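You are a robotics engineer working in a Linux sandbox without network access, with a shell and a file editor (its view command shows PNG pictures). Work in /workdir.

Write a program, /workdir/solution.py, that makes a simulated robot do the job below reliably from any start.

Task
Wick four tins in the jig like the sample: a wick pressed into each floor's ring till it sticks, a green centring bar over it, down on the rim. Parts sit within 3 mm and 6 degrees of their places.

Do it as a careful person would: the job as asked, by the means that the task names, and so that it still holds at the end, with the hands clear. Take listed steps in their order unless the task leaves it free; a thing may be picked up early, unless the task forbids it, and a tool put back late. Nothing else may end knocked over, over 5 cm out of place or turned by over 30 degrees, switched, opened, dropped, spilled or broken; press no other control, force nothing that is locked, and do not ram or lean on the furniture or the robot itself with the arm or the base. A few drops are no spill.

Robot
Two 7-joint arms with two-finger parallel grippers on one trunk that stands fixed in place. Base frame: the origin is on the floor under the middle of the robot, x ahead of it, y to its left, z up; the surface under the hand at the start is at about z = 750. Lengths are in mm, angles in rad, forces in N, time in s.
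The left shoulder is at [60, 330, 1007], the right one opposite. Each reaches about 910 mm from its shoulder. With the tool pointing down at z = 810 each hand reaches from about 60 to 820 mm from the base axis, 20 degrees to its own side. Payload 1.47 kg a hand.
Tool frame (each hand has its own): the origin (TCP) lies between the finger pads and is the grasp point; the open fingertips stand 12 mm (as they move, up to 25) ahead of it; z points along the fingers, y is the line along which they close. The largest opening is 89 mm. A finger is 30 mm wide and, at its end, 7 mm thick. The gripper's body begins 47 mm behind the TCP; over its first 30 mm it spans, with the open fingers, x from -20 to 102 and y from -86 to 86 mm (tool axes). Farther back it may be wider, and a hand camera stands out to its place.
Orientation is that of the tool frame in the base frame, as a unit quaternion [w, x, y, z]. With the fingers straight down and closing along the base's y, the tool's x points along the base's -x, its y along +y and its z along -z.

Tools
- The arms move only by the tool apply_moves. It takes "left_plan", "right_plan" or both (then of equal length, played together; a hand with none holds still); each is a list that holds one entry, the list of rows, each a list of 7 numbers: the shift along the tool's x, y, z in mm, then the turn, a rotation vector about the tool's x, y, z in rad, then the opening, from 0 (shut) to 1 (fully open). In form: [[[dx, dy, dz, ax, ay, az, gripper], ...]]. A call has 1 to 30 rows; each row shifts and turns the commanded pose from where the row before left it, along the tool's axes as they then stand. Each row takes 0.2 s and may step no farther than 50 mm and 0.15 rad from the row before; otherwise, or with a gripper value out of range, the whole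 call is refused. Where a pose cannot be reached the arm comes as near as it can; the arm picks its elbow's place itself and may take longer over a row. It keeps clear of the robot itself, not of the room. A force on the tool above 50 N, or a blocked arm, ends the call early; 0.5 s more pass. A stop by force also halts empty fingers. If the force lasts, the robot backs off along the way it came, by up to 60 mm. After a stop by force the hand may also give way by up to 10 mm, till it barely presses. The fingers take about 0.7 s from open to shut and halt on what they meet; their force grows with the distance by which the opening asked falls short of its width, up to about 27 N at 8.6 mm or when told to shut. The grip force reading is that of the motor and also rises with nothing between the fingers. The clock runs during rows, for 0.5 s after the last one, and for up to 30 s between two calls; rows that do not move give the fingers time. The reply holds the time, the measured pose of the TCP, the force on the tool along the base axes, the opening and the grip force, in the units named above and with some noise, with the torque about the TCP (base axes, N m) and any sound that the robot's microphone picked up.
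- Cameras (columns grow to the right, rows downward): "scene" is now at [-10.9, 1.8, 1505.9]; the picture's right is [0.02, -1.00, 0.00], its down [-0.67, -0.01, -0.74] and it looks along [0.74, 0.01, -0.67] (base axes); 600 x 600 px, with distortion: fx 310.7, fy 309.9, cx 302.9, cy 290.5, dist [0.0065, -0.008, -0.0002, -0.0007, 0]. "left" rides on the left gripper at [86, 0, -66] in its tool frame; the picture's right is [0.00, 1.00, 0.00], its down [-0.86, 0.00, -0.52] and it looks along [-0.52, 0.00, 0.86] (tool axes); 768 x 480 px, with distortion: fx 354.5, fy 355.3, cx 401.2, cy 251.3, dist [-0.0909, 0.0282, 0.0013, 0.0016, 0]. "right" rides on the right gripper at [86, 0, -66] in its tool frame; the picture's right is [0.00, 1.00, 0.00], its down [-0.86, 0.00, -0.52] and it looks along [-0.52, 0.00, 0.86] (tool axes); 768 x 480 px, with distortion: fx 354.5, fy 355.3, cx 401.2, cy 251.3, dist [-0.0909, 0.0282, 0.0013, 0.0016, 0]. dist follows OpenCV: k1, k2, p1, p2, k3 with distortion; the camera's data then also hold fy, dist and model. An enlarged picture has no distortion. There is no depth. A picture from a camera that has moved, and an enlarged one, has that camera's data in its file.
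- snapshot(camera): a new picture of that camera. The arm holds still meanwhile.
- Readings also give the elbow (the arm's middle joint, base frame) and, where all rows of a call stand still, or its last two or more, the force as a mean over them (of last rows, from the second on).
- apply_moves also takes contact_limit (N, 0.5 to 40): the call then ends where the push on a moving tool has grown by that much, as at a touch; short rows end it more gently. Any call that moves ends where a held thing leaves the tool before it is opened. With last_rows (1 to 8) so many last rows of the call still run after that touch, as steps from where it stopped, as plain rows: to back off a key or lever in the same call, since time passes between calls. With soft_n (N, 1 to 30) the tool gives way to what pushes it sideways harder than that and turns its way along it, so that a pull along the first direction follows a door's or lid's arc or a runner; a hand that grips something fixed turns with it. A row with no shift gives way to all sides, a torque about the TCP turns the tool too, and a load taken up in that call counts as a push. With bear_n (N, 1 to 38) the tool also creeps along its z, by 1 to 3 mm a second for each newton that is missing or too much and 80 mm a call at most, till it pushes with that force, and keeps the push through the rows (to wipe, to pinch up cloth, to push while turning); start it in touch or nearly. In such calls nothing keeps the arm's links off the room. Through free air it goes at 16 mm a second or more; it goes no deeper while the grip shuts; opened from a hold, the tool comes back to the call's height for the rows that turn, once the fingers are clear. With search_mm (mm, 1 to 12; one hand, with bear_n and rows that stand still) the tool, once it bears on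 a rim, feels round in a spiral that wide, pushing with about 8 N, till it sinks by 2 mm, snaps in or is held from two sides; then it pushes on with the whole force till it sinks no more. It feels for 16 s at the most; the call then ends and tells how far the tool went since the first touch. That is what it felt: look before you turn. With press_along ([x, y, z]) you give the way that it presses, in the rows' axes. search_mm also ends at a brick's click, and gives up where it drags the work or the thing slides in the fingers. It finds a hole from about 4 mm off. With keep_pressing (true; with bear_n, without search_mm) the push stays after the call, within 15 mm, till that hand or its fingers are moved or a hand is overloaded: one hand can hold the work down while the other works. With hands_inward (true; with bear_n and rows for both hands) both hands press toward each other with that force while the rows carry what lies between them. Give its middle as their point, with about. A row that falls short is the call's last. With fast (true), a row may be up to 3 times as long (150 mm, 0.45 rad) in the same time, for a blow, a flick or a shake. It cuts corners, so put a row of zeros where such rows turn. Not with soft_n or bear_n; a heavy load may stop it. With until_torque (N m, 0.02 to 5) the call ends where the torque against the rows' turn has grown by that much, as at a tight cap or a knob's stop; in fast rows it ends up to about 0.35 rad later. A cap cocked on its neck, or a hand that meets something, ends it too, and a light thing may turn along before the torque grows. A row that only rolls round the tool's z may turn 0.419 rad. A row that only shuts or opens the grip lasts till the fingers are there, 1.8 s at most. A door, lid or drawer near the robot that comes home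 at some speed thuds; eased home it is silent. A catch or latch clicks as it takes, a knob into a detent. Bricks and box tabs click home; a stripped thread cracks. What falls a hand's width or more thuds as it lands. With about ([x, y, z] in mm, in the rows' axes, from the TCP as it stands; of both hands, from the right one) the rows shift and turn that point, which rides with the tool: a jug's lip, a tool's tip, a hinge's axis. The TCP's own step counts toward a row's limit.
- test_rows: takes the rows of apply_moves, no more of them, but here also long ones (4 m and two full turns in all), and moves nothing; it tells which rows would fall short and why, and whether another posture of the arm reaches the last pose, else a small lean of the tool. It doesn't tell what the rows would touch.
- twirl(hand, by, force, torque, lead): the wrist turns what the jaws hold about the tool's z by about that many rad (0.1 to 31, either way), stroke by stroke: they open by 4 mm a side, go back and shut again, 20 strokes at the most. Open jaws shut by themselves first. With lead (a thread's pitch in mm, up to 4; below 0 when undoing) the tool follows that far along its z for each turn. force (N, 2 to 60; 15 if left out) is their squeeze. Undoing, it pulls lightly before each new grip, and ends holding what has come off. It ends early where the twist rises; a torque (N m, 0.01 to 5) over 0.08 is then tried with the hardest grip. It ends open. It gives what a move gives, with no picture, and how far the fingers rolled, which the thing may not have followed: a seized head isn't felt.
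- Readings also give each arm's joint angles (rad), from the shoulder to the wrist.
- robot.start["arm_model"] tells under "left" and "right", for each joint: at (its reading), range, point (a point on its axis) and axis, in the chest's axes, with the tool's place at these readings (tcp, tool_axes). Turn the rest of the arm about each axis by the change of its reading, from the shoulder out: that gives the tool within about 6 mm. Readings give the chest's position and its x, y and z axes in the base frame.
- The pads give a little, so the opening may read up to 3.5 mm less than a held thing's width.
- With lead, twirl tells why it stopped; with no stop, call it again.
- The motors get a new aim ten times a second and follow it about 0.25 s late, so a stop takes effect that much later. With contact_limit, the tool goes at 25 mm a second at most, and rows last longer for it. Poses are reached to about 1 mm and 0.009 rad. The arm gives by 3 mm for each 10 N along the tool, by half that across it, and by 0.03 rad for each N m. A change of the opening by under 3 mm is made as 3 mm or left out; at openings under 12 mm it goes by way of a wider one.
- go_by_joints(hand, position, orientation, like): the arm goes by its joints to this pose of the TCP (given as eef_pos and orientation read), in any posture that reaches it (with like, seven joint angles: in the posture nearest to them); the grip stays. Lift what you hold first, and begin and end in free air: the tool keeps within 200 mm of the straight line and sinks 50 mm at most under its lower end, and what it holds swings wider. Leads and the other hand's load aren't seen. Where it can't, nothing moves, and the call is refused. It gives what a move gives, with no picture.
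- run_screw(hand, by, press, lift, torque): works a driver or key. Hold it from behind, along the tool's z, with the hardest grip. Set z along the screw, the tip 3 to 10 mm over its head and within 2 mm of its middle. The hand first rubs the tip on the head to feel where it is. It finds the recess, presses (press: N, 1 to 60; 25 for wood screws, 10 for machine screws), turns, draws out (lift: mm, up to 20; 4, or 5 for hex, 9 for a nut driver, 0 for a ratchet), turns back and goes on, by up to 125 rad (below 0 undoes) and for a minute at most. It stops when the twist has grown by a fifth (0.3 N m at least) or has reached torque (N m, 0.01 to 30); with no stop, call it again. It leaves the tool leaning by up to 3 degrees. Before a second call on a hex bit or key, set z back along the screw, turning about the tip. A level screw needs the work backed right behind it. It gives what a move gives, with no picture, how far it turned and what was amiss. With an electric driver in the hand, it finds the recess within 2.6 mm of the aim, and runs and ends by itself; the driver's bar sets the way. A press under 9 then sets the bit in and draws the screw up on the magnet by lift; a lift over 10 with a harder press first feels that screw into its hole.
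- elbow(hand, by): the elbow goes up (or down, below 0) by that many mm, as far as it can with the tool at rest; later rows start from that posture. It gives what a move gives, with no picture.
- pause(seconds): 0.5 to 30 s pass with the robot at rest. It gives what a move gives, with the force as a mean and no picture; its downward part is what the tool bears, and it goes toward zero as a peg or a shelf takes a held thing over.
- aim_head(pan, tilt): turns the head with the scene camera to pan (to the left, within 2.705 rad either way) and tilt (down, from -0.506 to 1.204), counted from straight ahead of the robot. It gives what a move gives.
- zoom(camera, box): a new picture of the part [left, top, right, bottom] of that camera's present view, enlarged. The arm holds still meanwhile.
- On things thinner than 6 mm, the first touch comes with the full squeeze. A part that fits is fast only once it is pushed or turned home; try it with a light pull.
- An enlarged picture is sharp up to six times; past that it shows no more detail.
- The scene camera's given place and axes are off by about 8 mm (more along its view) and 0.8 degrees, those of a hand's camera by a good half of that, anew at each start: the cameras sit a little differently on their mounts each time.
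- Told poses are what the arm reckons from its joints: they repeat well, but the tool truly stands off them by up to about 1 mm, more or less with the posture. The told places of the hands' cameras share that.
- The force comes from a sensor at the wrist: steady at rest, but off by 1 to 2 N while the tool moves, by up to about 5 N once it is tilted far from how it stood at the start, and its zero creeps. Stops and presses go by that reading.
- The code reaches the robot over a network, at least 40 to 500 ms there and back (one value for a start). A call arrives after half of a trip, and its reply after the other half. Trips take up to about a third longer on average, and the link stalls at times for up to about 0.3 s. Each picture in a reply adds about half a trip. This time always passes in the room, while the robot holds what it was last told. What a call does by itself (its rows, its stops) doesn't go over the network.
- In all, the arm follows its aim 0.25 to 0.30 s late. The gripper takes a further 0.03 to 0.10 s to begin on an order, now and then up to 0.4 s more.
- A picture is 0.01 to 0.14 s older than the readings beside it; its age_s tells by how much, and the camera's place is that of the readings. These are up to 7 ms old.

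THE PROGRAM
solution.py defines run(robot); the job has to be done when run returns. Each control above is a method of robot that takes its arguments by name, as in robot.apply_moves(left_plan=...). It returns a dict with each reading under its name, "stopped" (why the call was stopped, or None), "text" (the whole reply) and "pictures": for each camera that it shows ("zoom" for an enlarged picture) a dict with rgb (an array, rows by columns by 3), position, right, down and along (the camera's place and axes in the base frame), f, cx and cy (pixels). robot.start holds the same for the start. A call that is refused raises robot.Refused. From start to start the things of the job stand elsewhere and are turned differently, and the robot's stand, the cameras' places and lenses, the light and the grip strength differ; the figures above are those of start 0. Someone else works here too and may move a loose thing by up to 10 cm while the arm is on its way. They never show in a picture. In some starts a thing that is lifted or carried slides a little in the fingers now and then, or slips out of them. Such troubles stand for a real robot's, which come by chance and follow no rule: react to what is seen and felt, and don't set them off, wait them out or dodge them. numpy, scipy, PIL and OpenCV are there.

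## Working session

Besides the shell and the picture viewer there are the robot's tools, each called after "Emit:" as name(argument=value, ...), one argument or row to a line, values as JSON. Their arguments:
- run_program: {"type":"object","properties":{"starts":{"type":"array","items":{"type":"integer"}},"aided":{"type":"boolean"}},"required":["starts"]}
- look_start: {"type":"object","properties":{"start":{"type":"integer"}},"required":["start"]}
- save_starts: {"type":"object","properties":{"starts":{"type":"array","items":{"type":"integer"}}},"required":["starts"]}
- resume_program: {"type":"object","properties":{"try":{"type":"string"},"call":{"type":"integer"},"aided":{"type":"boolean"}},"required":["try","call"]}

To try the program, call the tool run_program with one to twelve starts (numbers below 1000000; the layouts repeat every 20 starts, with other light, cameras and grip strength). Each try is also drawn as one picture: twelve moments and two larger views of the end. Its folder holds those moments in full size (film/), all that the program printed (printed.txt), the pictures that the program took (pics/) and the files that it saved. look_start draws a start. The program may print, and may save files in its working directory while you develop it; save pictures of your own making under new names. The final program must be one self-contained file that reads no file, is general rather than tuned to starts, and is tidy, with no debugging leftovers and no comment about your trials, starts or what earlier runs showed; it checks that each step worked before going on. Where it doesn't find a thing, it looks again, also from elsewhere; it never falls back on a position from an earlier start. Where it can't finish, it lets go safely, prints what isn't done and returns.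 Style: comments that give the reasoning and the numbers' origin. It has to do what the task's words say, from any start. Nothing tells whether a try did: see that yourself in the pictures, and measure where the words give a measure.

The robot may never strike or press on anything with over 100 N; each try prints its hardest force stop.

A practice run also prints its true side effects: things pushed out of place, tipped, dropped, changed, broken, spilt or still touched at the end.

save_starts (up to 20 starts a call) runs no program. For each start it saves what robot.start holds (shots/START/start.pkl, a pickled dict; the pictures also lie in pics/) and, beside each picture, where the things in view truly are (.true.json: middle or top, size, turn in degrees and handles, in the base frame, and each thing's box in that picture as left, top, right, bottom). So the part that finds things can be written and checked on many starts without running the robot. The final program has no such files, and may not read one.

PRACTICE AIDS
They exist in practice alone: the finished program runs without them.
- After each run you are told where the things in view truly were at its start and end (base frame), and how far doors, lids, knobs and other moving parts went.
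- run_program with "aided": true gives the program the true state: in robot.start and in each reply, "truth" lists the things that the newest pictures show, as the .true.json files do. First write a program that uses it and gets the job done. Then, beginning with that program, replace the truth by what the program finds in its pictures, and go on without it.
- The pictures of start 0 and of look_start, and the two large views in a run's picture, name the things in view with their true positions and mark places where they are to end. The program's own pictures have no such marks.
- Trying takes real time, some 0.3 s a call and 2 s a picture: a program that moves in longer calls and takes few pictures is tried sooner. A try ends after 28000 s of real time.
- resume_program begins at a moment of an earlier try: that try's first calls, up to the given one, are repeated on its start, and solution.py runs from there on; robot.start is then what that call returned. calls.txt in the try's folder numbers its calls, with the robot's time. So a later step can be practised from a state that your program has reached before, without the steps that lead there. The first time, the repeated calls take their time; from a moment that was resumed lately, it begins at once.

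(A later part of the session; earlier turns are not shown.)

```bash
cd /workdir; wc -l src/*.py dev/*; cat src/p1_head.py src/p3_view.py
```

```text
   154 src/p1_head.py
   180 src/p2_arm.py
   231 src/p3_view.py
    96 src/p4_find.py
   478 src/p5_job.py
   127 dev/a_base.py
   128 dev/a_job.py
    95 dev/a_motion.py
   104 dev/b_vision.py
     6 dev/build.sh
    31 dev/data.py
   101 dev/debug.py
    37 dev/e1.py
    38 dev/e2.py
    41 dev/e3.py
    49 dev/e4.py
    19 dev/e5.py
    27 dev/h.py
    20 dev/layouts.py
    91 dev/lib0.py
     7 dev/sheet.py
    26 dev/t1.py
    19 dev/t2.py
     4 dev/t3.py
    10 dev/t4.py
    18 dev/t5.py
    17 dev/t6.py
     9 dev/track.py
    26 dev/util.py
     8 dev/x1.py
    70 dev/x2.py
    28 dev/x3.py
  2295 total
"""Wick four candle tins: tins into the jig, a wick stuck in each ring, a bar over each wick.

The left arm does the work, since it reaches all four pockets; the right arm only brings over
what lies out of the left's reach. Everything is found with the hand cameras. Lengths are in mm
and angles in rad, in the base frame unless said otherwise.
"""
from collections import namedtuple
from contextlib import suppress
from functools import cached_property
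from itertools import combinations, product

import cv2
import numpy as np
from scipy import ndimage
from scipy.optimize import minimize
from scipy.signal import fftconvolve
from scipy.spatial.transform import Rotation

# Sizes of the parts, as measured in pictures. Heights count from each part's own foot.
TABLE = 750.                                # first guess; the jig's top then gives the real level
JIG_HALF, JIG_TOP, POCKET_FLOOR = 92.5, 22., 12.
POCKET_PITCH, BORE, MOUTH, CHAMFER = 95., 30., 31.9, 2.6
TIN_RADIUS, RIM_RADIUS, TIN_HEIGHT, TIN_FLOOR = 29., 28.5, 42., 3.
WICK_LENGTH, STICK_WIDTH, TAB_RADIUS, TAB_TOP, PLATE_TOP = 76., 2.4, 6.9, 1.5, 8.
BAR_HALF, BAR_SIDE, BAR_TOP = 38., 9., 16.
BOSS_HALF, BOSS = 25.5, 6.                  # the step under the bar that drops inside the rim

# pinches: heights at which a part may be held, the best first; width: the opening read on it;
# jaws: the opening to come in with; turn: the hand's turn that suits it; spins: its symmetries.
Kind = namedtuple('Kind', 'name pinches width jaws turn spins')
TIN = Kind('tin', (28.,), 58., 1., .8, 36)
WICK = Kind('wick', (47., 66., 28.), 2.4, .25, .8, 36)  # at 47 the fingers stay over the rim
BAR = Kind('bar', (16.,), 18., .5, 1.9, 2)              # the fingertips end 2.6 mm over the rim
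SPARE = 20.                                 # under a carried part, which may slide down in the grip
PINCH = 18.                                 # ahead of the TCP, 6 mm short of the fingertips

X, Y, UP = np.eye(3)
CAMERA = np.array([86., 0., -66.])          # in the tool frame
STRAIGHT_DOWN = -.54                        # the lean at which the hand camera looks straight down


class Mishap(Exception):
    """A step did not go as planned: look again, then try again."""


# ---------------------------------------------------------------------------------- geometry

def rot(v):
    return Rotation.from_rotvec(v).as_matrix()


def rotvec(R):
    return Rotation.from_matrix(R).as_rotvec()


def unit(v):
    return v / np.maximum(np.linalg.norm(v, axis=-1, keepdims=True), 1e-9)


def wrap(angle, period=2 * np.pi):
    return (angle + period / 2) % period - period / 2


def heading(angle):
    return np.array([np.cos(angle), np.sin(angle), 0.])


def bearing(v):
    return np.arctan2(v[1], v[0])


def at(p, z):
    return np.array([p[0], p[1], z], float)


def apart(a, b):
    """Distance in plan."""
    return np.hypot(a[0] - b[0], a[1] - b[1])


def swing_onto(a, b):
    """The least rotation that takes the unit vector a to b."""
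    axis = np.cross(a, b)
    return rot(unit(axis) * np.arctan2(np.linalg.norm(axis), a @ b))


def attitude(yaw, lean=0.):
    """Tool axes. At yaw 0 the camera is on the robot's side; a positive lean dips that side."""
    return rot(yaw * UP) @ np.diag([-1., 1., -1.]) @ rot(-lean * Y)


def yaw_and_lean(R):
    yaw = np.arctan2(-R[0, 1], R[1, 1])
    return yaw, np.arctan2(R[:, 2] @ heading(yaw), -R[2, 2])


class Pose:
    """A frame. A part's lies in the middle of its foot, with z its axis and x along a bar."""

    def __init__(self, p, R=np.eye(3)):
        self.p, self.R = np.asarray(p, float), R

    def __call__(self, points):
        return self.p + np.asarray(points) @ self.R.T

    def __mul__(self, other):
        return Pose(self(other.p), self.R @ other.R)

    def inverse(self):
        return Pose(-self.R.T @ self.p, self.R.T)

    def moved(self, shift, turn=(0., 0., 0.), pivot=None):
        pivot, Q = self.p if pivot is None else pivot, rot(turn)
        return Pose(pivot + Q @ (self.p - pivot) + shift, Q @ self.R)

    @property
    def yaw(self):
        return bearing(self.R[:, 0])

    @property
    def tilt(self):
        return np.arccos(np.clip(self.R[2, 2], -1, 1))


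def finger_boxes(opening):
    """Corners of three boxes per finger in the tool frame. The tips advance as the jaws shut."""
    tip, w = np.interp(opening, [0, 18, 58, 75, 89], [24.5, 25.4, 21.5, 17.5, 12.5]), opening / 2
    spans = [((-15, 15), (w, w + 7.5), (tip - 22, tip)),
             ((-15, 15), (w, w + 15), (tip - 48, tip - 20)),
             ((-20, 20), (w - 4, w + 32), (-60, tip - 42))]
    return [np.array(list(product(*span))) * [1, side, 1] for span in spans for side in (1, -1)]


def hull_points(kind):
    """Points round a part, in its own frame."""
    ring = np.array([heading(a) for a in np.arange(12) * np.pi / 6])
    if kind is TIN:
        return np.concatenate([TIN_RADIUS * ring + z * UP for z in (0, TIN_HEIGHT)] + [[0 * UP]])
    if kind is WICK:
        return np.concatenate([TAB_RADIUS * ring, np.linspace(0, WICK_LENGTH, 8)[:, None] * UP])
    sides = (-BAR_SIDE, BAR_SIDE)
    return np.array([*product(np.linspace(-BAR_HALF, BAR_HALF, 7), sides, (BOSS, BAR_TOP)),
                     *product(np.linspace(-BOSS_HALF, BOSS_HALF, 5), sides, [0])])


class Part:
    def __init__(self, kind, pose):
        self.kind, self.pose = kind, pose

    @property
    def points(self):
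        return self.pose(hull_points(self.kind))


# ------------------------------------------------------------------------- measuring by edges

# Colours are handled as logarithms, so that a step across an edge does not depend on the light:
# brightness, red over blue (table and wood against metal), green over the other two.
LIGHT, WARM, LIME = np.eye(3)
ANY = np.full(3, np.nan)                    # an edge of whatever colours
PAIR = np.zeros(3)                          # two such edges, a wick's stick apart

Edges = namedtuple('Edges', 'points out along cue')     # cue: what rises outward across the edge


class View:
    """A hand camera's picture. `fix` corrects the camera's seat: shift and turn, in tool axes."""

    def __init__(self, picture, tool, opening, fix):
        self.told, self.tool = picture, tool
        smooth = cv2.GaussianBlur(picture['rgb'].astype(np.float32), (0, 0), .7)
        r, g, b = np.log(smooth + 12).transpose(2, 0, 1)        # 12 keeps the darks' grain small
        self.colour = np.dstack([(r + g + b) / 3, r - b, 2 * g - r - b])
        self.clear = np.zeros(r.shape, np.uint8)
        self.clear[2:-2, 2:-2] = 1
        self.correct(fix)
        margin = 1. if np.any(fix) else 5.
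        for box in finger_boxes(opening):
            self.hide(tool(box + margin * np.sign(box - box.mean(0))))
        if 1 < opening < 4:                     # the tip of a held wick shows in the slot
            self.hide(tool([*product([0], (-1.5, 1.5), (-18, 16))]), False)

    def correct(self, fix):
        told, R = self.told, self.tool.R
        self.origin = np.asarray(told['position']) + R @ fix[:3]
        self.axes = np.array([told['right'], told['down'], told['along']]) @ rot(R @ fix[3:]).T

    def hide(self, points, hidden=True):
        """Leaves out of account what the hull of these points covers."""
        corners = np.clip(self.project(points), -1e4, 1e4).astype(np.int32)
        cv2.fillConvexPoly(self.clear, cv2.convexHull(corners), int(not hidden))

    def project(self, points):
        told = self.told
        q = (points - self.origin) @ self.axes.T
        depth = np.maximum(q[..., 2], 1.)
        x, y = q[..., 0] / depth, q[..., 1] / depth
        if told.get('dist') is not None:
            k1, k2, p1, p2, k3 = told['dist']
            r2 = np.minimum(x * x + y * y, 2.5)         # the lens model ends with the picture
            k = 1 + r2 * (k1 + r2 * (k2 + r2 * k3))
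            x, y = (x * k + 2 * p1 * x * y + p2 * (r2 + 2 * x * x),
                    y * k + p1 * (r2 + 2 * y * y) + 2 * p2 * x * y)
        return np.stack([told['f'] * x + told['cx'], told.get('fy', told['f']) * y + told['cy']], -1)

    def pixels(self, uv):
        """Colours at a 2-D array of picture positions, and whether each is in sight."""
        uv = uv.astype(np.float32)
        return (cv2.remap(self.colour, uv, None, cv2.INTER_LINEAR, borderMode=cv2.BORDER_REPLICATE),
                cv2.remap(self.clear, uv, None, cv2.INTER_NEAREST) > 0)

    def sample(self, points):
        return self.pixels(self.project(points))

    def pixel_size(self, points):
        return np.maximum((points - self.origin) @ self.axes[2], 40.) / self.told['f']


def circle(centre, radius, cue, n=60):
    out = np.array([heading(a) for a in np.arange(n) * 2 * np.pi / n])
    return Edges(centre + radius * out, out, np.cross(UP, out), np.tile(cue, (n, 1)))


def straight(middle, out, along, spots, cue):
    return Edges(middle + np.outer(spots, along), *(np.tile(v, (len(spots), 1)) for v in (out, along, cue)))


def join(parts):
    return Edges(*(np.concatenate(column) for column in zip(*parts)))


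def only(edges, mask):
    return Edges(*(column[mask] for column in edges))


def facing(edges, eye):
    """Per edge point, the slope by which the eye lies outward of it."""
    sight = eye - edges.points
    return np.sum(sight * edges.out, 1) / np.maximum(sight[:, 2], 1.)


# Each outline gives a part's visible edges in its own frame, for an eye in that frame.

def pocket_centres():
    return np.array([[x, y, 0.] for x, y in product((1, -1), repeat=2)]) * POCKET_PITCH / 2


def jig_outline(eye, mouths=True):
    """The jig's frame is in the middle of its top. Only edges that face away are crisp."""
    parts = []
    for k, centre in enumerate(pocket_centres()):
        out, along = heading(k * np.pi / 2), heading((k + 1) * np.pi / 2)
        side = straight(out * JIG_HALF, out, along, np.linspace(-72, 72, 24), -LIME)
        bore, mouth = circle(centre - CHAMFER * UP, BORE, LIGHT, 48), circle(centre, MOUTH, LIGHT, 48)
        parts += [only(side, facing(side, eye) < 0), only(bore, facing(bore, eye) < .7),
                  only(mouth, (facing(mouth, eye) < .3) & mouths)]
    return join(parts)


def tin_outline(eye):
    return circle(TIN_HEIGHT * UP, RIM_RADIUS, WARM, 90)


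def stick_outline(eye):
    return straight(0 * UP, unit(np.cross(UP, eye)), UP, np.linspace(12, WICK_LENGTH - 4, 30), PAIR)


def wick_outline(eye):
    """The tab's near side is left out: there its thickness shows as a second edge."""
    tab, near = circle(TAB_TOP * UP, TAB_RADIUS, ANY), unit(at(eye, 0))
    tip = straight(WICK_LENGTH * UP - STICK_WIDTH / 2 * near, UP - near, np.cross(UP, near),
                   np.linspace(-.5, .5, 12), ANY)
    return join([only(tab, tab.out @ near < .4), stick_outline(eye), tip])


def bar_outline(eye):
    """The beam's silhouette, clear of its round corners and of the boss."""
    middle = (BAR_TOP + BOSS) / 2 * UP
    half = np.array([BAR_HALF, BAR_SIDE, (BAR_TOP - BOSS) / 2])
    parts = []
    for (i, j), (s, t) in product(combinations(range(3), 2), product((1, -1), repeat=2)):
        k = 3 - i - j
        a, b, along = s * np.eye(3)[i], t * np.eye(3)[j], np.eye(3)[k]
        centre = middle + (half[i] - .3) * a + (half[j] - .3) * b       # .3 for the chamfer
        if k < 2 and ((eye - centre) @ a > 0) != ((eye - centre) @ b > 0):
            spots = np.linspace(4 - half[k], half[k] - 4, (30, 12)[k])
            spots = spots[np.abs(spots) > BOSS_HALF + 2] if k == 0 and t < 0 else spots
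            parts.append(straight(centre, a + b, along, spots, -LIME))
    return join(parts)


OUTLINES = {TIN: tin_outline, WICK: wick_outline, BAR: bar_outline}


def find_edges(view, pose, edges, reach):
    """Seeks the strongest colour step within `reach` mm across each edge point."""
    points = pose(edges.points)
    uv = view.project(points)
    tangent = unit(view.project(pose(edges.points + .1 * edges.along)) - uv)
    normal = np.stack([tangent[:, 1], -tangent[:, 0]], 1)
    normal *= np.sign(np.sum(normal * (view.project(pose(edges.points + .1 * edges.out)) - uv), 1))[:, None]
    size = view.pixel_size(points)[:, None]
    n, stick = int(np.clip(reach / size.mean(), 2, 80)) + 1, np.round(STICK_WIDTH / size).astype(int)
    offsets = np.arange(-2 * n - stick.max() - 4, 2 * n + stick.max() + 5) / 2      # in pixels
    spots = uv[:, None] + offsets[:, None] * normal[:, None]
    clear = view.pixels(spots)[1]
    profile = np.mean([view.pixels(spots + k * tangent[:, None])[0] for k in (-1.5, 0, 1.5)], 0)
    slope = 2 * ndimage.gaussian_filter1d(profile, 1.6, axis=1, order=1)
    rise, steep = np.einsum('ijk,ik->ij', slope, edges.cue), np.linalg.norm(slope, axis=2)
    left, right = (np.take_along_axis(steep, (np.arange(len(offsets)) + k) % len(offsets), 1) for k in (-stick, stick))
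    rise = np.where(edges.cue.any(1)[:, None], np.where(np.isnan(rise), steep, rise), np.sqrt(left * right))
    rise *= ndimage.minimum_filter1d(clear, 5, axis=1)
    peak = rise * (rise >= ndimage.maximum_filter1d(rise, 3, axis=1)) * (np.abs(offsets) <= n)
    best = np.clip(np.argmax(peak * (1 - .5 * (offsets / (n + 2)) ** 2), 1), 1, len(offsets) - 2)
    rows = np.arange(len(points))
    a, b, c = (rise[rows, best + k] for k in (-1, 0, 1))
    shift = offsets[best] + np.clip(.25 * (a - c) / np.minimum(a - 2 * b + c, -1e-9), -.5, .5)
    seen = clear[:, len(offsets) // 2]
    weight = np.clip(peak[rows, best] / .04 - .25, 0, 1) * seen     # grain stays under 0.01 a pixel
    return uv + shift[:, None] * normal, normal * size, weight, seen


def fit(views, outline, place, spread, reaches):
    """Moves place(x) till the outline lies on the pictures' edges, seeking in ever narrower bands.

    `spread` says how far each unknown may be expected to be from zero. Gives x and the share of
    the outline in sight that found an edge.
    """
    spread = np.asarray(spread, float)
    x = np.zeros(len(spread))
    for reach in reaches:
        pose = place(x)
        edges = [outline(pose.inverse()(view.origin)) for view in views]
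        found = [find_edges(view, pose, e, reach) for view, e in zip(views, edges)]
        weight, seen = (np.concatenate([f[k] for f in found]) for k in (2, 3))

        def gaps(x):
            pose = place(x)
            return np.concatenate([np.sum((view.project(pose(e.points)) - f[0]) * f[1], 1)
                                   for view, e, f in zip(views, edges, found)])

        scale = max(reach / 5, .15)
        for widen in (3, 2, 1, 1, 1, 1):        # Gauss-Newton, false edges weighed down by degrees
            gap = gaps(x)
            J = np.stack([(gaps(x + d) - gap) * 1e3 for d in np.diag(spread * 1e-3)], 1)
            w = weight / (1 + (gap / (scale * widen)) ** 2) / (4 * scale) ** 2
            x = x - spread * np.linalg.solve(J.T @ (J * w[:, None]) + np.eye(len(x)),
                                             J.T @ (w * gap) + x / spread)
    tolerance = max(.35, 1.2 * np.mean([np.linalg.norm(f[1][0]) for f in found]))
    return x, np.sum(weight * (np.abs(gaps(x)) < tolerance)) / max(seen.sum(), .4 * len(seen))


def fit_flat(views, outline, pose, reaches=(5., 2.5, 1.)):
    """Fits a thing that stands level at a known height."""
    def place(x):
        return pose.moved(at(x, 0), x[2] * UP)
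    x, support = fit(views, outline, place, [5, 5, .1], reaches)
    return place(x), support


def fit_free(views, outline, pose, reaches=(5., 2.5, 1.)):
    def place(x):
        return pose.moved(x[:3], x[3:])
    x, support = fit(views, outline, place, [5, 5, 5, .15, .15, .15], reaches)
    return place(x), support


def calibrate(views, jig):
    """Fits the jig and the camera's seat together, to views taken with the hand turned all round.

    The seat is off by some 5 mm and half a degree. The faint mouths of the pockets join in only
    at the end, lest they be taken for the bores next to them.
    """
    fix = np.zeros(6)
    for mouths, reaches in ((False, (12., 8., 5., 3.)), (True, (1.5, 1., .7))):
        def place(x):
            for view in views:
                view.correct(fix + x[4:])
            return jig.moved(x[:3], x[3] * UP)
        x, support = fit(views, lambda eye: jig_outline(eye, mouths), place,
                         [10, 10, 3, .05, 5, 5, 5, .01, .01, .01], reaches)
        jig, fix = place(x), fix + x[4:]
    return jig, fix, support
```

```bash
cd /workdir; cat src/p4_find.py src/p2_arm.py
```

```text
# ---------------------------------------------------------------------------- finding things

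class Plan:
    """Resamples pictures onto a level grid, on which a part has its true size and shape."""

    def __init__(self, views, low, high, step=1.5):
        self.views, self.step = views, step
        self.grid = np.dstack(np.meshgrid(*(np.arange(low[k], high[k], step) for k in (0, 1)), [0.],
                                          indexing='ij')).reshape(len(np.arange(low[0], high[0], step)), -1, 3)

    def layers(self, z):
        return [view.sample(self.grid + z * UP) for view in self.views]

    def offsets(self, radius):
        n = int(radius / self.step)
        return np.meshgrid(*[np.arange(-n, n + 1) * self.step] * 2, indexing='ij')

    def mean(self, maps, kernel):
        """The kernel's weighted mean at each cell, over the (values, in sight) maps of all views."""
        kernel = kernel / np.abs(kernel).sum()
        total = fftconvolve(sum(values * clear for values, clear in maps), kernel, 'same').real
        seen = fftconvolve(sum(1. * clear for _, clear in maps), np.abs(kernel), 'same')
        return total / np.maximum(seen, .7)

    def band(self, maps, inner, outer):
        r = np.hypot(*self.offsets(outer))
        return self.mean(maps, 1. * ((r >= inner) & (r <= outer)))

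    def roundness(self, layers, radius, blur=1.5):
        """How well the edges round each cell run along a circle of this radius, from -1 to 1."""
        maps = []
        for colour, clear in layers:
            slope = cv2.Sobel(colour, cv2.CV_32F, 0, 1) + 1j * cv2.Sobel(colour, cv2.CV_32F, 1, 0)
            doubled = np.sum((slope / 8) ** 2, 2)       # squared, so that the step's sign drops out
            maps.append((doubled / (np.abs(doubled) + .03 ** 2), ndimage.binary_erosion(clear)))
        x, y = self.offsets(radius + 3 * blur)
        return self.mean(maps, np.exp(-.5 * ((np.hypot(x, y) - radius) / blur) ** 2 - 2j * np.arctan2(y, x)))

    def peaks(self, score, least, spacing, z, yaws=0.):
        """Poses at the score's peaks, best first."""
        score, yaws, found = score.copy(), yaws + 0 * score, []
        while score.max() > least and len(found) < 12:
            cell = np.unravel_index(np.argmax(score), score.shape)
            found.append(Pose(self.grid[cell] + z * UP, rot(yaws[cell] * UP)))
            score[np.linalg.norm(self.grid - self.grid[cell], axis=2) < spacing] = -1
        return found


def channel(layers, cue):
    return [(colour @ cue, clear) for colour, clear in layers]


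def find_jig(plan, table):
    """Four circles on a square."""
    z = table + JIG_TOP
    rings = plan.roundness(plan.layers(z), (BORE + MOUTH) / 2, 2.)
    yaws = np.radians(np.arange(-45, 45, 2))
    scores = np.array([np.min([ndimage.shift(rings, -(rot(yaw * UP) @ c)[:2] / plan.step, order=0)
                               for c in pocket_centres()], 0) for yaw in yaws])
    return plan.peaks(scores.max(0), .15, 150, z, yaws[scores.argmax(0)])


def find_tins(plan, foot):
    """Rims that are greyer inside than their surroundings, and not black like the dishes."""
    layers = plan.layers(foot + TIN_HEIGHT)
    grey, dark = (plan.band(channel(layers, cue), 33, 42) - plan.band(channel(layers, cue), 0, 24)
                  for cue in (WARM, LIGHT))
    return plan.peaks(plan.roundness(layers, RIM_RADIUS) * (grey > .15) * (dark < .8), .35, 45, foot)


def find_tabs(plan, foot):
    """Grey discs on the yellow plate, on the table or on wood."""
    layers = plan.layers(foot + TAB_TOP)
    grey = plan.band(channel(layers, WARM), 9, 13) - plan.band(channel(layers, WARM), 2, 6)
    return plan.peaks(plan.roundness(layers, TAB_RADIUS, 1.) * np.clip(grey / .2, 0, 1), .25, 14, foot)


def greenness(colour):
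    return np.clip((colour @ (LIME - WARM) - .25) / .3, 0, 1)


def find_bars(plan, foot):
    """Green rectangles of the bar's size with no green round them."""
    maps = [(greenness(colour), clear) for colour, clear in plan.layers(foot + BAR_TOP - 3)]
    x, y = plan.offsets(BAR_HALF + 14)
    yaws, scores = np.radians(np.arange(0, 180, 6)), []
    for yaw in yaws:
        outside = np.maximum(np.abs(x * np.cos(yaw) + y * np.sin(yaw)) - BAR_HALF,
                             np.abs(y * np.cos(yaw) - x * np.sin(yaw)) - BAR_SIDE)
        scores.append(plan.mean(maps, 1. * (outside < 0)) - plan.mean(maps, 1. * (np.abs(outside - 4) < 4)))
    return plan.peaks(np.max(scores, 0), .45, 25, foot, yaws[np.argmax(scores, 0)])


FINDERS = {TIN: find_tins, WICK: find_tabs, BAR: find_bars}


# ------------------------------------------------------------------------------------ the arms

class Arm:
    """Rows count from the commanded pose, which is never told, so `aim` keeps track of it.

    A hand's `turn` is its yaw off the line from its shoulder, which is about the last joint's
    angle plus pi. Moves keep it between 0 and 2 pi, and so never run that joint into its stop.
    """

    def __init__(self, robot, side):
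        self.robot, self.side = robot, side
        self.sign = 1 if side == 'left' else -1
        self.shoulder = np.array([60., 330. * self.sign, 1007.])
        self.fix, self.grip = np.zeros(6), 1.
        self.read(robot.start)
        self.aim, self.landings = self.pose, 1
        self.lens = View(robot.start['pictures'][side], self.pose, self.opening, self.fix)

    def read(self, reply):
        w, x, y, z = reply[self.side + '_orientation']
        self.pose = Pose(reply[self.side + '_eef_pos'], Rotation.from_quat([x, y, z, w]).as_matrix())
        self.opening, self.force = reply[self.side + '_opening'], reply[self.side + '_force']
        self.roll = reply[self.side + '_joint angles'][6]

    def azimuth(self, p):
        return bearing(p - self.shoulder)

    def posed(self, p, turn, lean=0.):
        return Pose(p, attitude(self.azimuth(p) + self.sign * turn, lean))

    def turn_of(self, pose):
        return self.sign * (yaw_and_lean(pose.R)[0] - self.azimuth(pose.p)) % (2 * np.pi)

    def reaches(self, pose):
        """From the arm model: the wrist lies 247 mm behind the TCP and 76 mm aside, and the arm
        is stretched when that point is 649 mm from the shoulder."""
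        back = pose(-247 * UP) - self.shoulder
        axial = back @ pose.R[:, 2]
        radial = np.sqrt(max(back @ back - axial ** 2, 0))
        return np.hypot(axial, radial - 76) < 640 and .3 < self.turn_of(pose) < 5.9

    def nearest(self, p, turn, lean):
        """The pose at p, drawn toward the shoulder as far as the reach demands."""
        inward = -10 * heading(self.azimuth(p))
        poses = (self.posed(p + k * inward, turn, lean) for k in range(60))
        return next(filter(self.reaches, poses), self.aim)

    def play(self, poses, **options):
        """One row per pose. Tells whether a touch ended it; any other stop is a mishap."""
        for first in range(0, len(poses), 30):
            start, batch = self.aim, poses[first:first + 30]
            steps = [a.inverse() * b for a, b in zip([start] + batch, batch)]
            rows = [[*s.p.tolist(), *rotvec(s.R).tolist(), float(self.grip)] for s in steps]
            reply = self.robot.apply_moves(**{self.side + '_plan': [rows]}, **options)
            self.read(reply)
            stop, way = reply['stopped'], batch[-1].p - start.p
            if stop and 'as much as was asked' in stop:
                got = unit(way) * (unit(way) @ (self.pose.p - start.p))
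                self.aim, self.landings = Pose(start.p + got, batch[-1].R), 1
                return True
            if stop or 'out of reach' in reply['text']:
                self.aim, self.landings = self.pose, 1
                raise Mishap(f'the {self.side} arm ' + (stop.split(';')[0] if stop else 'fell short'))
            self.aim = batch[-1]
            if np.linalg.norm(way) > 2:         # landings scatter by 0.5 mm round the aim: average
                self.landings = min(self.landings + 1, 6)
                self.aim = self.aim.moved((self.pose.p - self.aim.p) / self.landings)
        return False

    def steps(self, goal, step):
        shift, turn = goal.p - self.aim.p, rotvec(goal.R @ self.aim.R.T)
        n = int(np.ceil(max(np.linalg.norm(shift) / step, np.linalg.norm(turn) / .14, 1)))
        return [self.aim.moved(shift * k / n, turn * k / n) for k in range(1, n + 1)]

    def line(self, goal, step=40., **options):
        return self.play(self.steps(goal, step), **options)

    def settle(self, goal, level=False):
        """Lands within 0.6 mm in plan, and if asked within 2.5 mrad of level.

        The arm ignores an error under 1 mm and 8 mrad, so small corrections don't work. It is
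        sent aside by more than that and comes in anew, till it happens to land well.
        """
        for _ in range(10):
            tilt = rotvec(self.pose.R @ goal.R.T)
            askew = np.linalg.norm(tilt[:2]) > (.0025 if level else .015)
            if not askew and apart(self.pose.p, goal.p) < .6 and abs(self.pose.p[2] - goal.p[2]) < 1.2:
                return
            self.play(self.steps(goal.moved(2.5 * UP, .02 * askew * goal.R[:, 0]), 10.) + [goal])
            miss = self.pose.p - goal.p, rotvec(self.pose.R @ goal.R.T) * askew
            self.aim = self.aim.moved(miss[0] / 4, miss[1] / 5)

    def rise(self, by, step=25.):
        self.line(self.aim.moved(by * UP), step)

    def press(self, force):
        """Bears straight down with this force for a second and a half."""
        idle = self.force[2]
        for _ in range(5):
            self.play([self.aim] * 8, bear_n=force, press_along=(-UP @ self.aim.R).tolist())
            borne = self.force[2] - idle
            sunk = self.pose.p[2] - .4 * borne  # the commanded pose stays as deep as the arm gave
            self.aim, self.landings = Pose(at(self.aim.p, sunk), self.aim.R), 1
            if borne > force / 2:
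                return

    def jaws(self, grip):
        self.grip = grip
        self.play([self.aim])

    def path(self, goal, step, bulge=0.):
        """Level poses from the present one to the goal, bowed out sideways by `bulge` mm."""
        turn = self.roll + np.pi + wrap(self.turn_of(self.aim) - self.roll - np.pi)
        start = np.array([turn, yaw_and_lean(self.aim.R)[1]])
        change = np.array([self.turn_of(goal), yaw_and_lean(goal.R)[1]]) - start
        way = at(goal.p - self.aim.p, 0)
        aside = bulge * np.cross(UP, unit(way))
        pace = np.hypot(np.linalg.norm(way), np.pi * bulge)
        spin = np.linalg.norm(change) + pace / 240          # 240 mm: the nearest to the shoulder
        shares = np.linspace(0, 1, int(max(pace / step, spin / .14)) + 2)
        return [self.posed(self.aim.p + s * way + np.sin(np.pi * s) * aside, *(start + s * change))
                for s in shares]

    def look(self, points=None):
        """A picture from this hand's camera; an enlarged one of the points, if any are given."""
        if points is None:
            picture = self.robot.snapshot(camera=self.side)['pictures'][self.side]
        else:
            self.lens.correct(self.fix)
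            uv = self.lens.project((self.lens.tool * self.pose.inverse())(points))
            frame = np.array(self.lens.clear.shape[::-1])
            half = frame / 2 * np.clip(np.max((np.ptp(uv, axis=0) + 60) / frame), 1 / 6, 1)
            middle = np.clip((uv.min(0) + uv.max(0)) / 2, half, frame - half)
            box = [int(v) for v in (*(middle - half), *(middle + half))]
            picture = self.robot.zoom(camera=self.side, box=box)['pictures']['zoom']
        return View(picture, self.pose, self.opening, self.fix)


# ------------------------------------------------------------------------------ keeping clear

Block = namedtuple('Block', 'pose half radius top')     # an obstacle: in plan, a rounded rectangle


def block_round(part):
    frame = Pose(0 * UP, rot(bearing(part.pose.R[:, 0 if part.kind is BAR else 2]) * UP))
    points = frame.inverse()(part.points)
    low, high = points.min(0), points.max(0)
    half = (high - low)[:2] / 2
    return Block(Pose(frame((low + high) / 2), frame.R), half, half.min() - 2, high[2])


def beside(points, block):
    """How far each point lies outside the block, in plan."""
    corner = np.abs(block.pose.inverse()(points)[:, :2]) - block.half + block.radius
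    return np.linalg.norm(np.maximum(corner, 0), axis=1) - block.radius


def clearance(points, blocks):
    return min((np.maximum(beside(points, block), points[:, 2] - block.top).min() for block in blocks),
               default=np.inf)


def lift_needed(points, blocks, floor):
    """By how much the points have to rise to pass over the floor and all blocks."""
    lifts = [block.top + SPARE - np.min(points[beside(points, block) < 12, 2], initial=np.inf) for block in blocks]
    return max(lifts + [floor - points[:, 2].min()])


def hand_points(opening):
    """Points 9 mm apart all over the fingers, their links, the body and the camera."""
    spans = [((-9, 9), (-66 - opening / 4, 66 + opening / 4), (-60, -42)),
             ((-32, 32), (-62, 62), (-130, -56)), ((32, 102), (-25, 25), (-100, -47))]
    points = []
    for box in finger_boxes(opening) + [np.array(list(product(*span))) for span in spans]:
        low, high = box.min(0), box.max(0)
        grid = np.array(list(product(*(np.linspace(a, b, int((b - a) / 9) + 2) for a, b in zip(low, high)))))
        points.append(grid[np.any((grid == low) | (grid == high), 1)])
    return np.concatenate(points)
```

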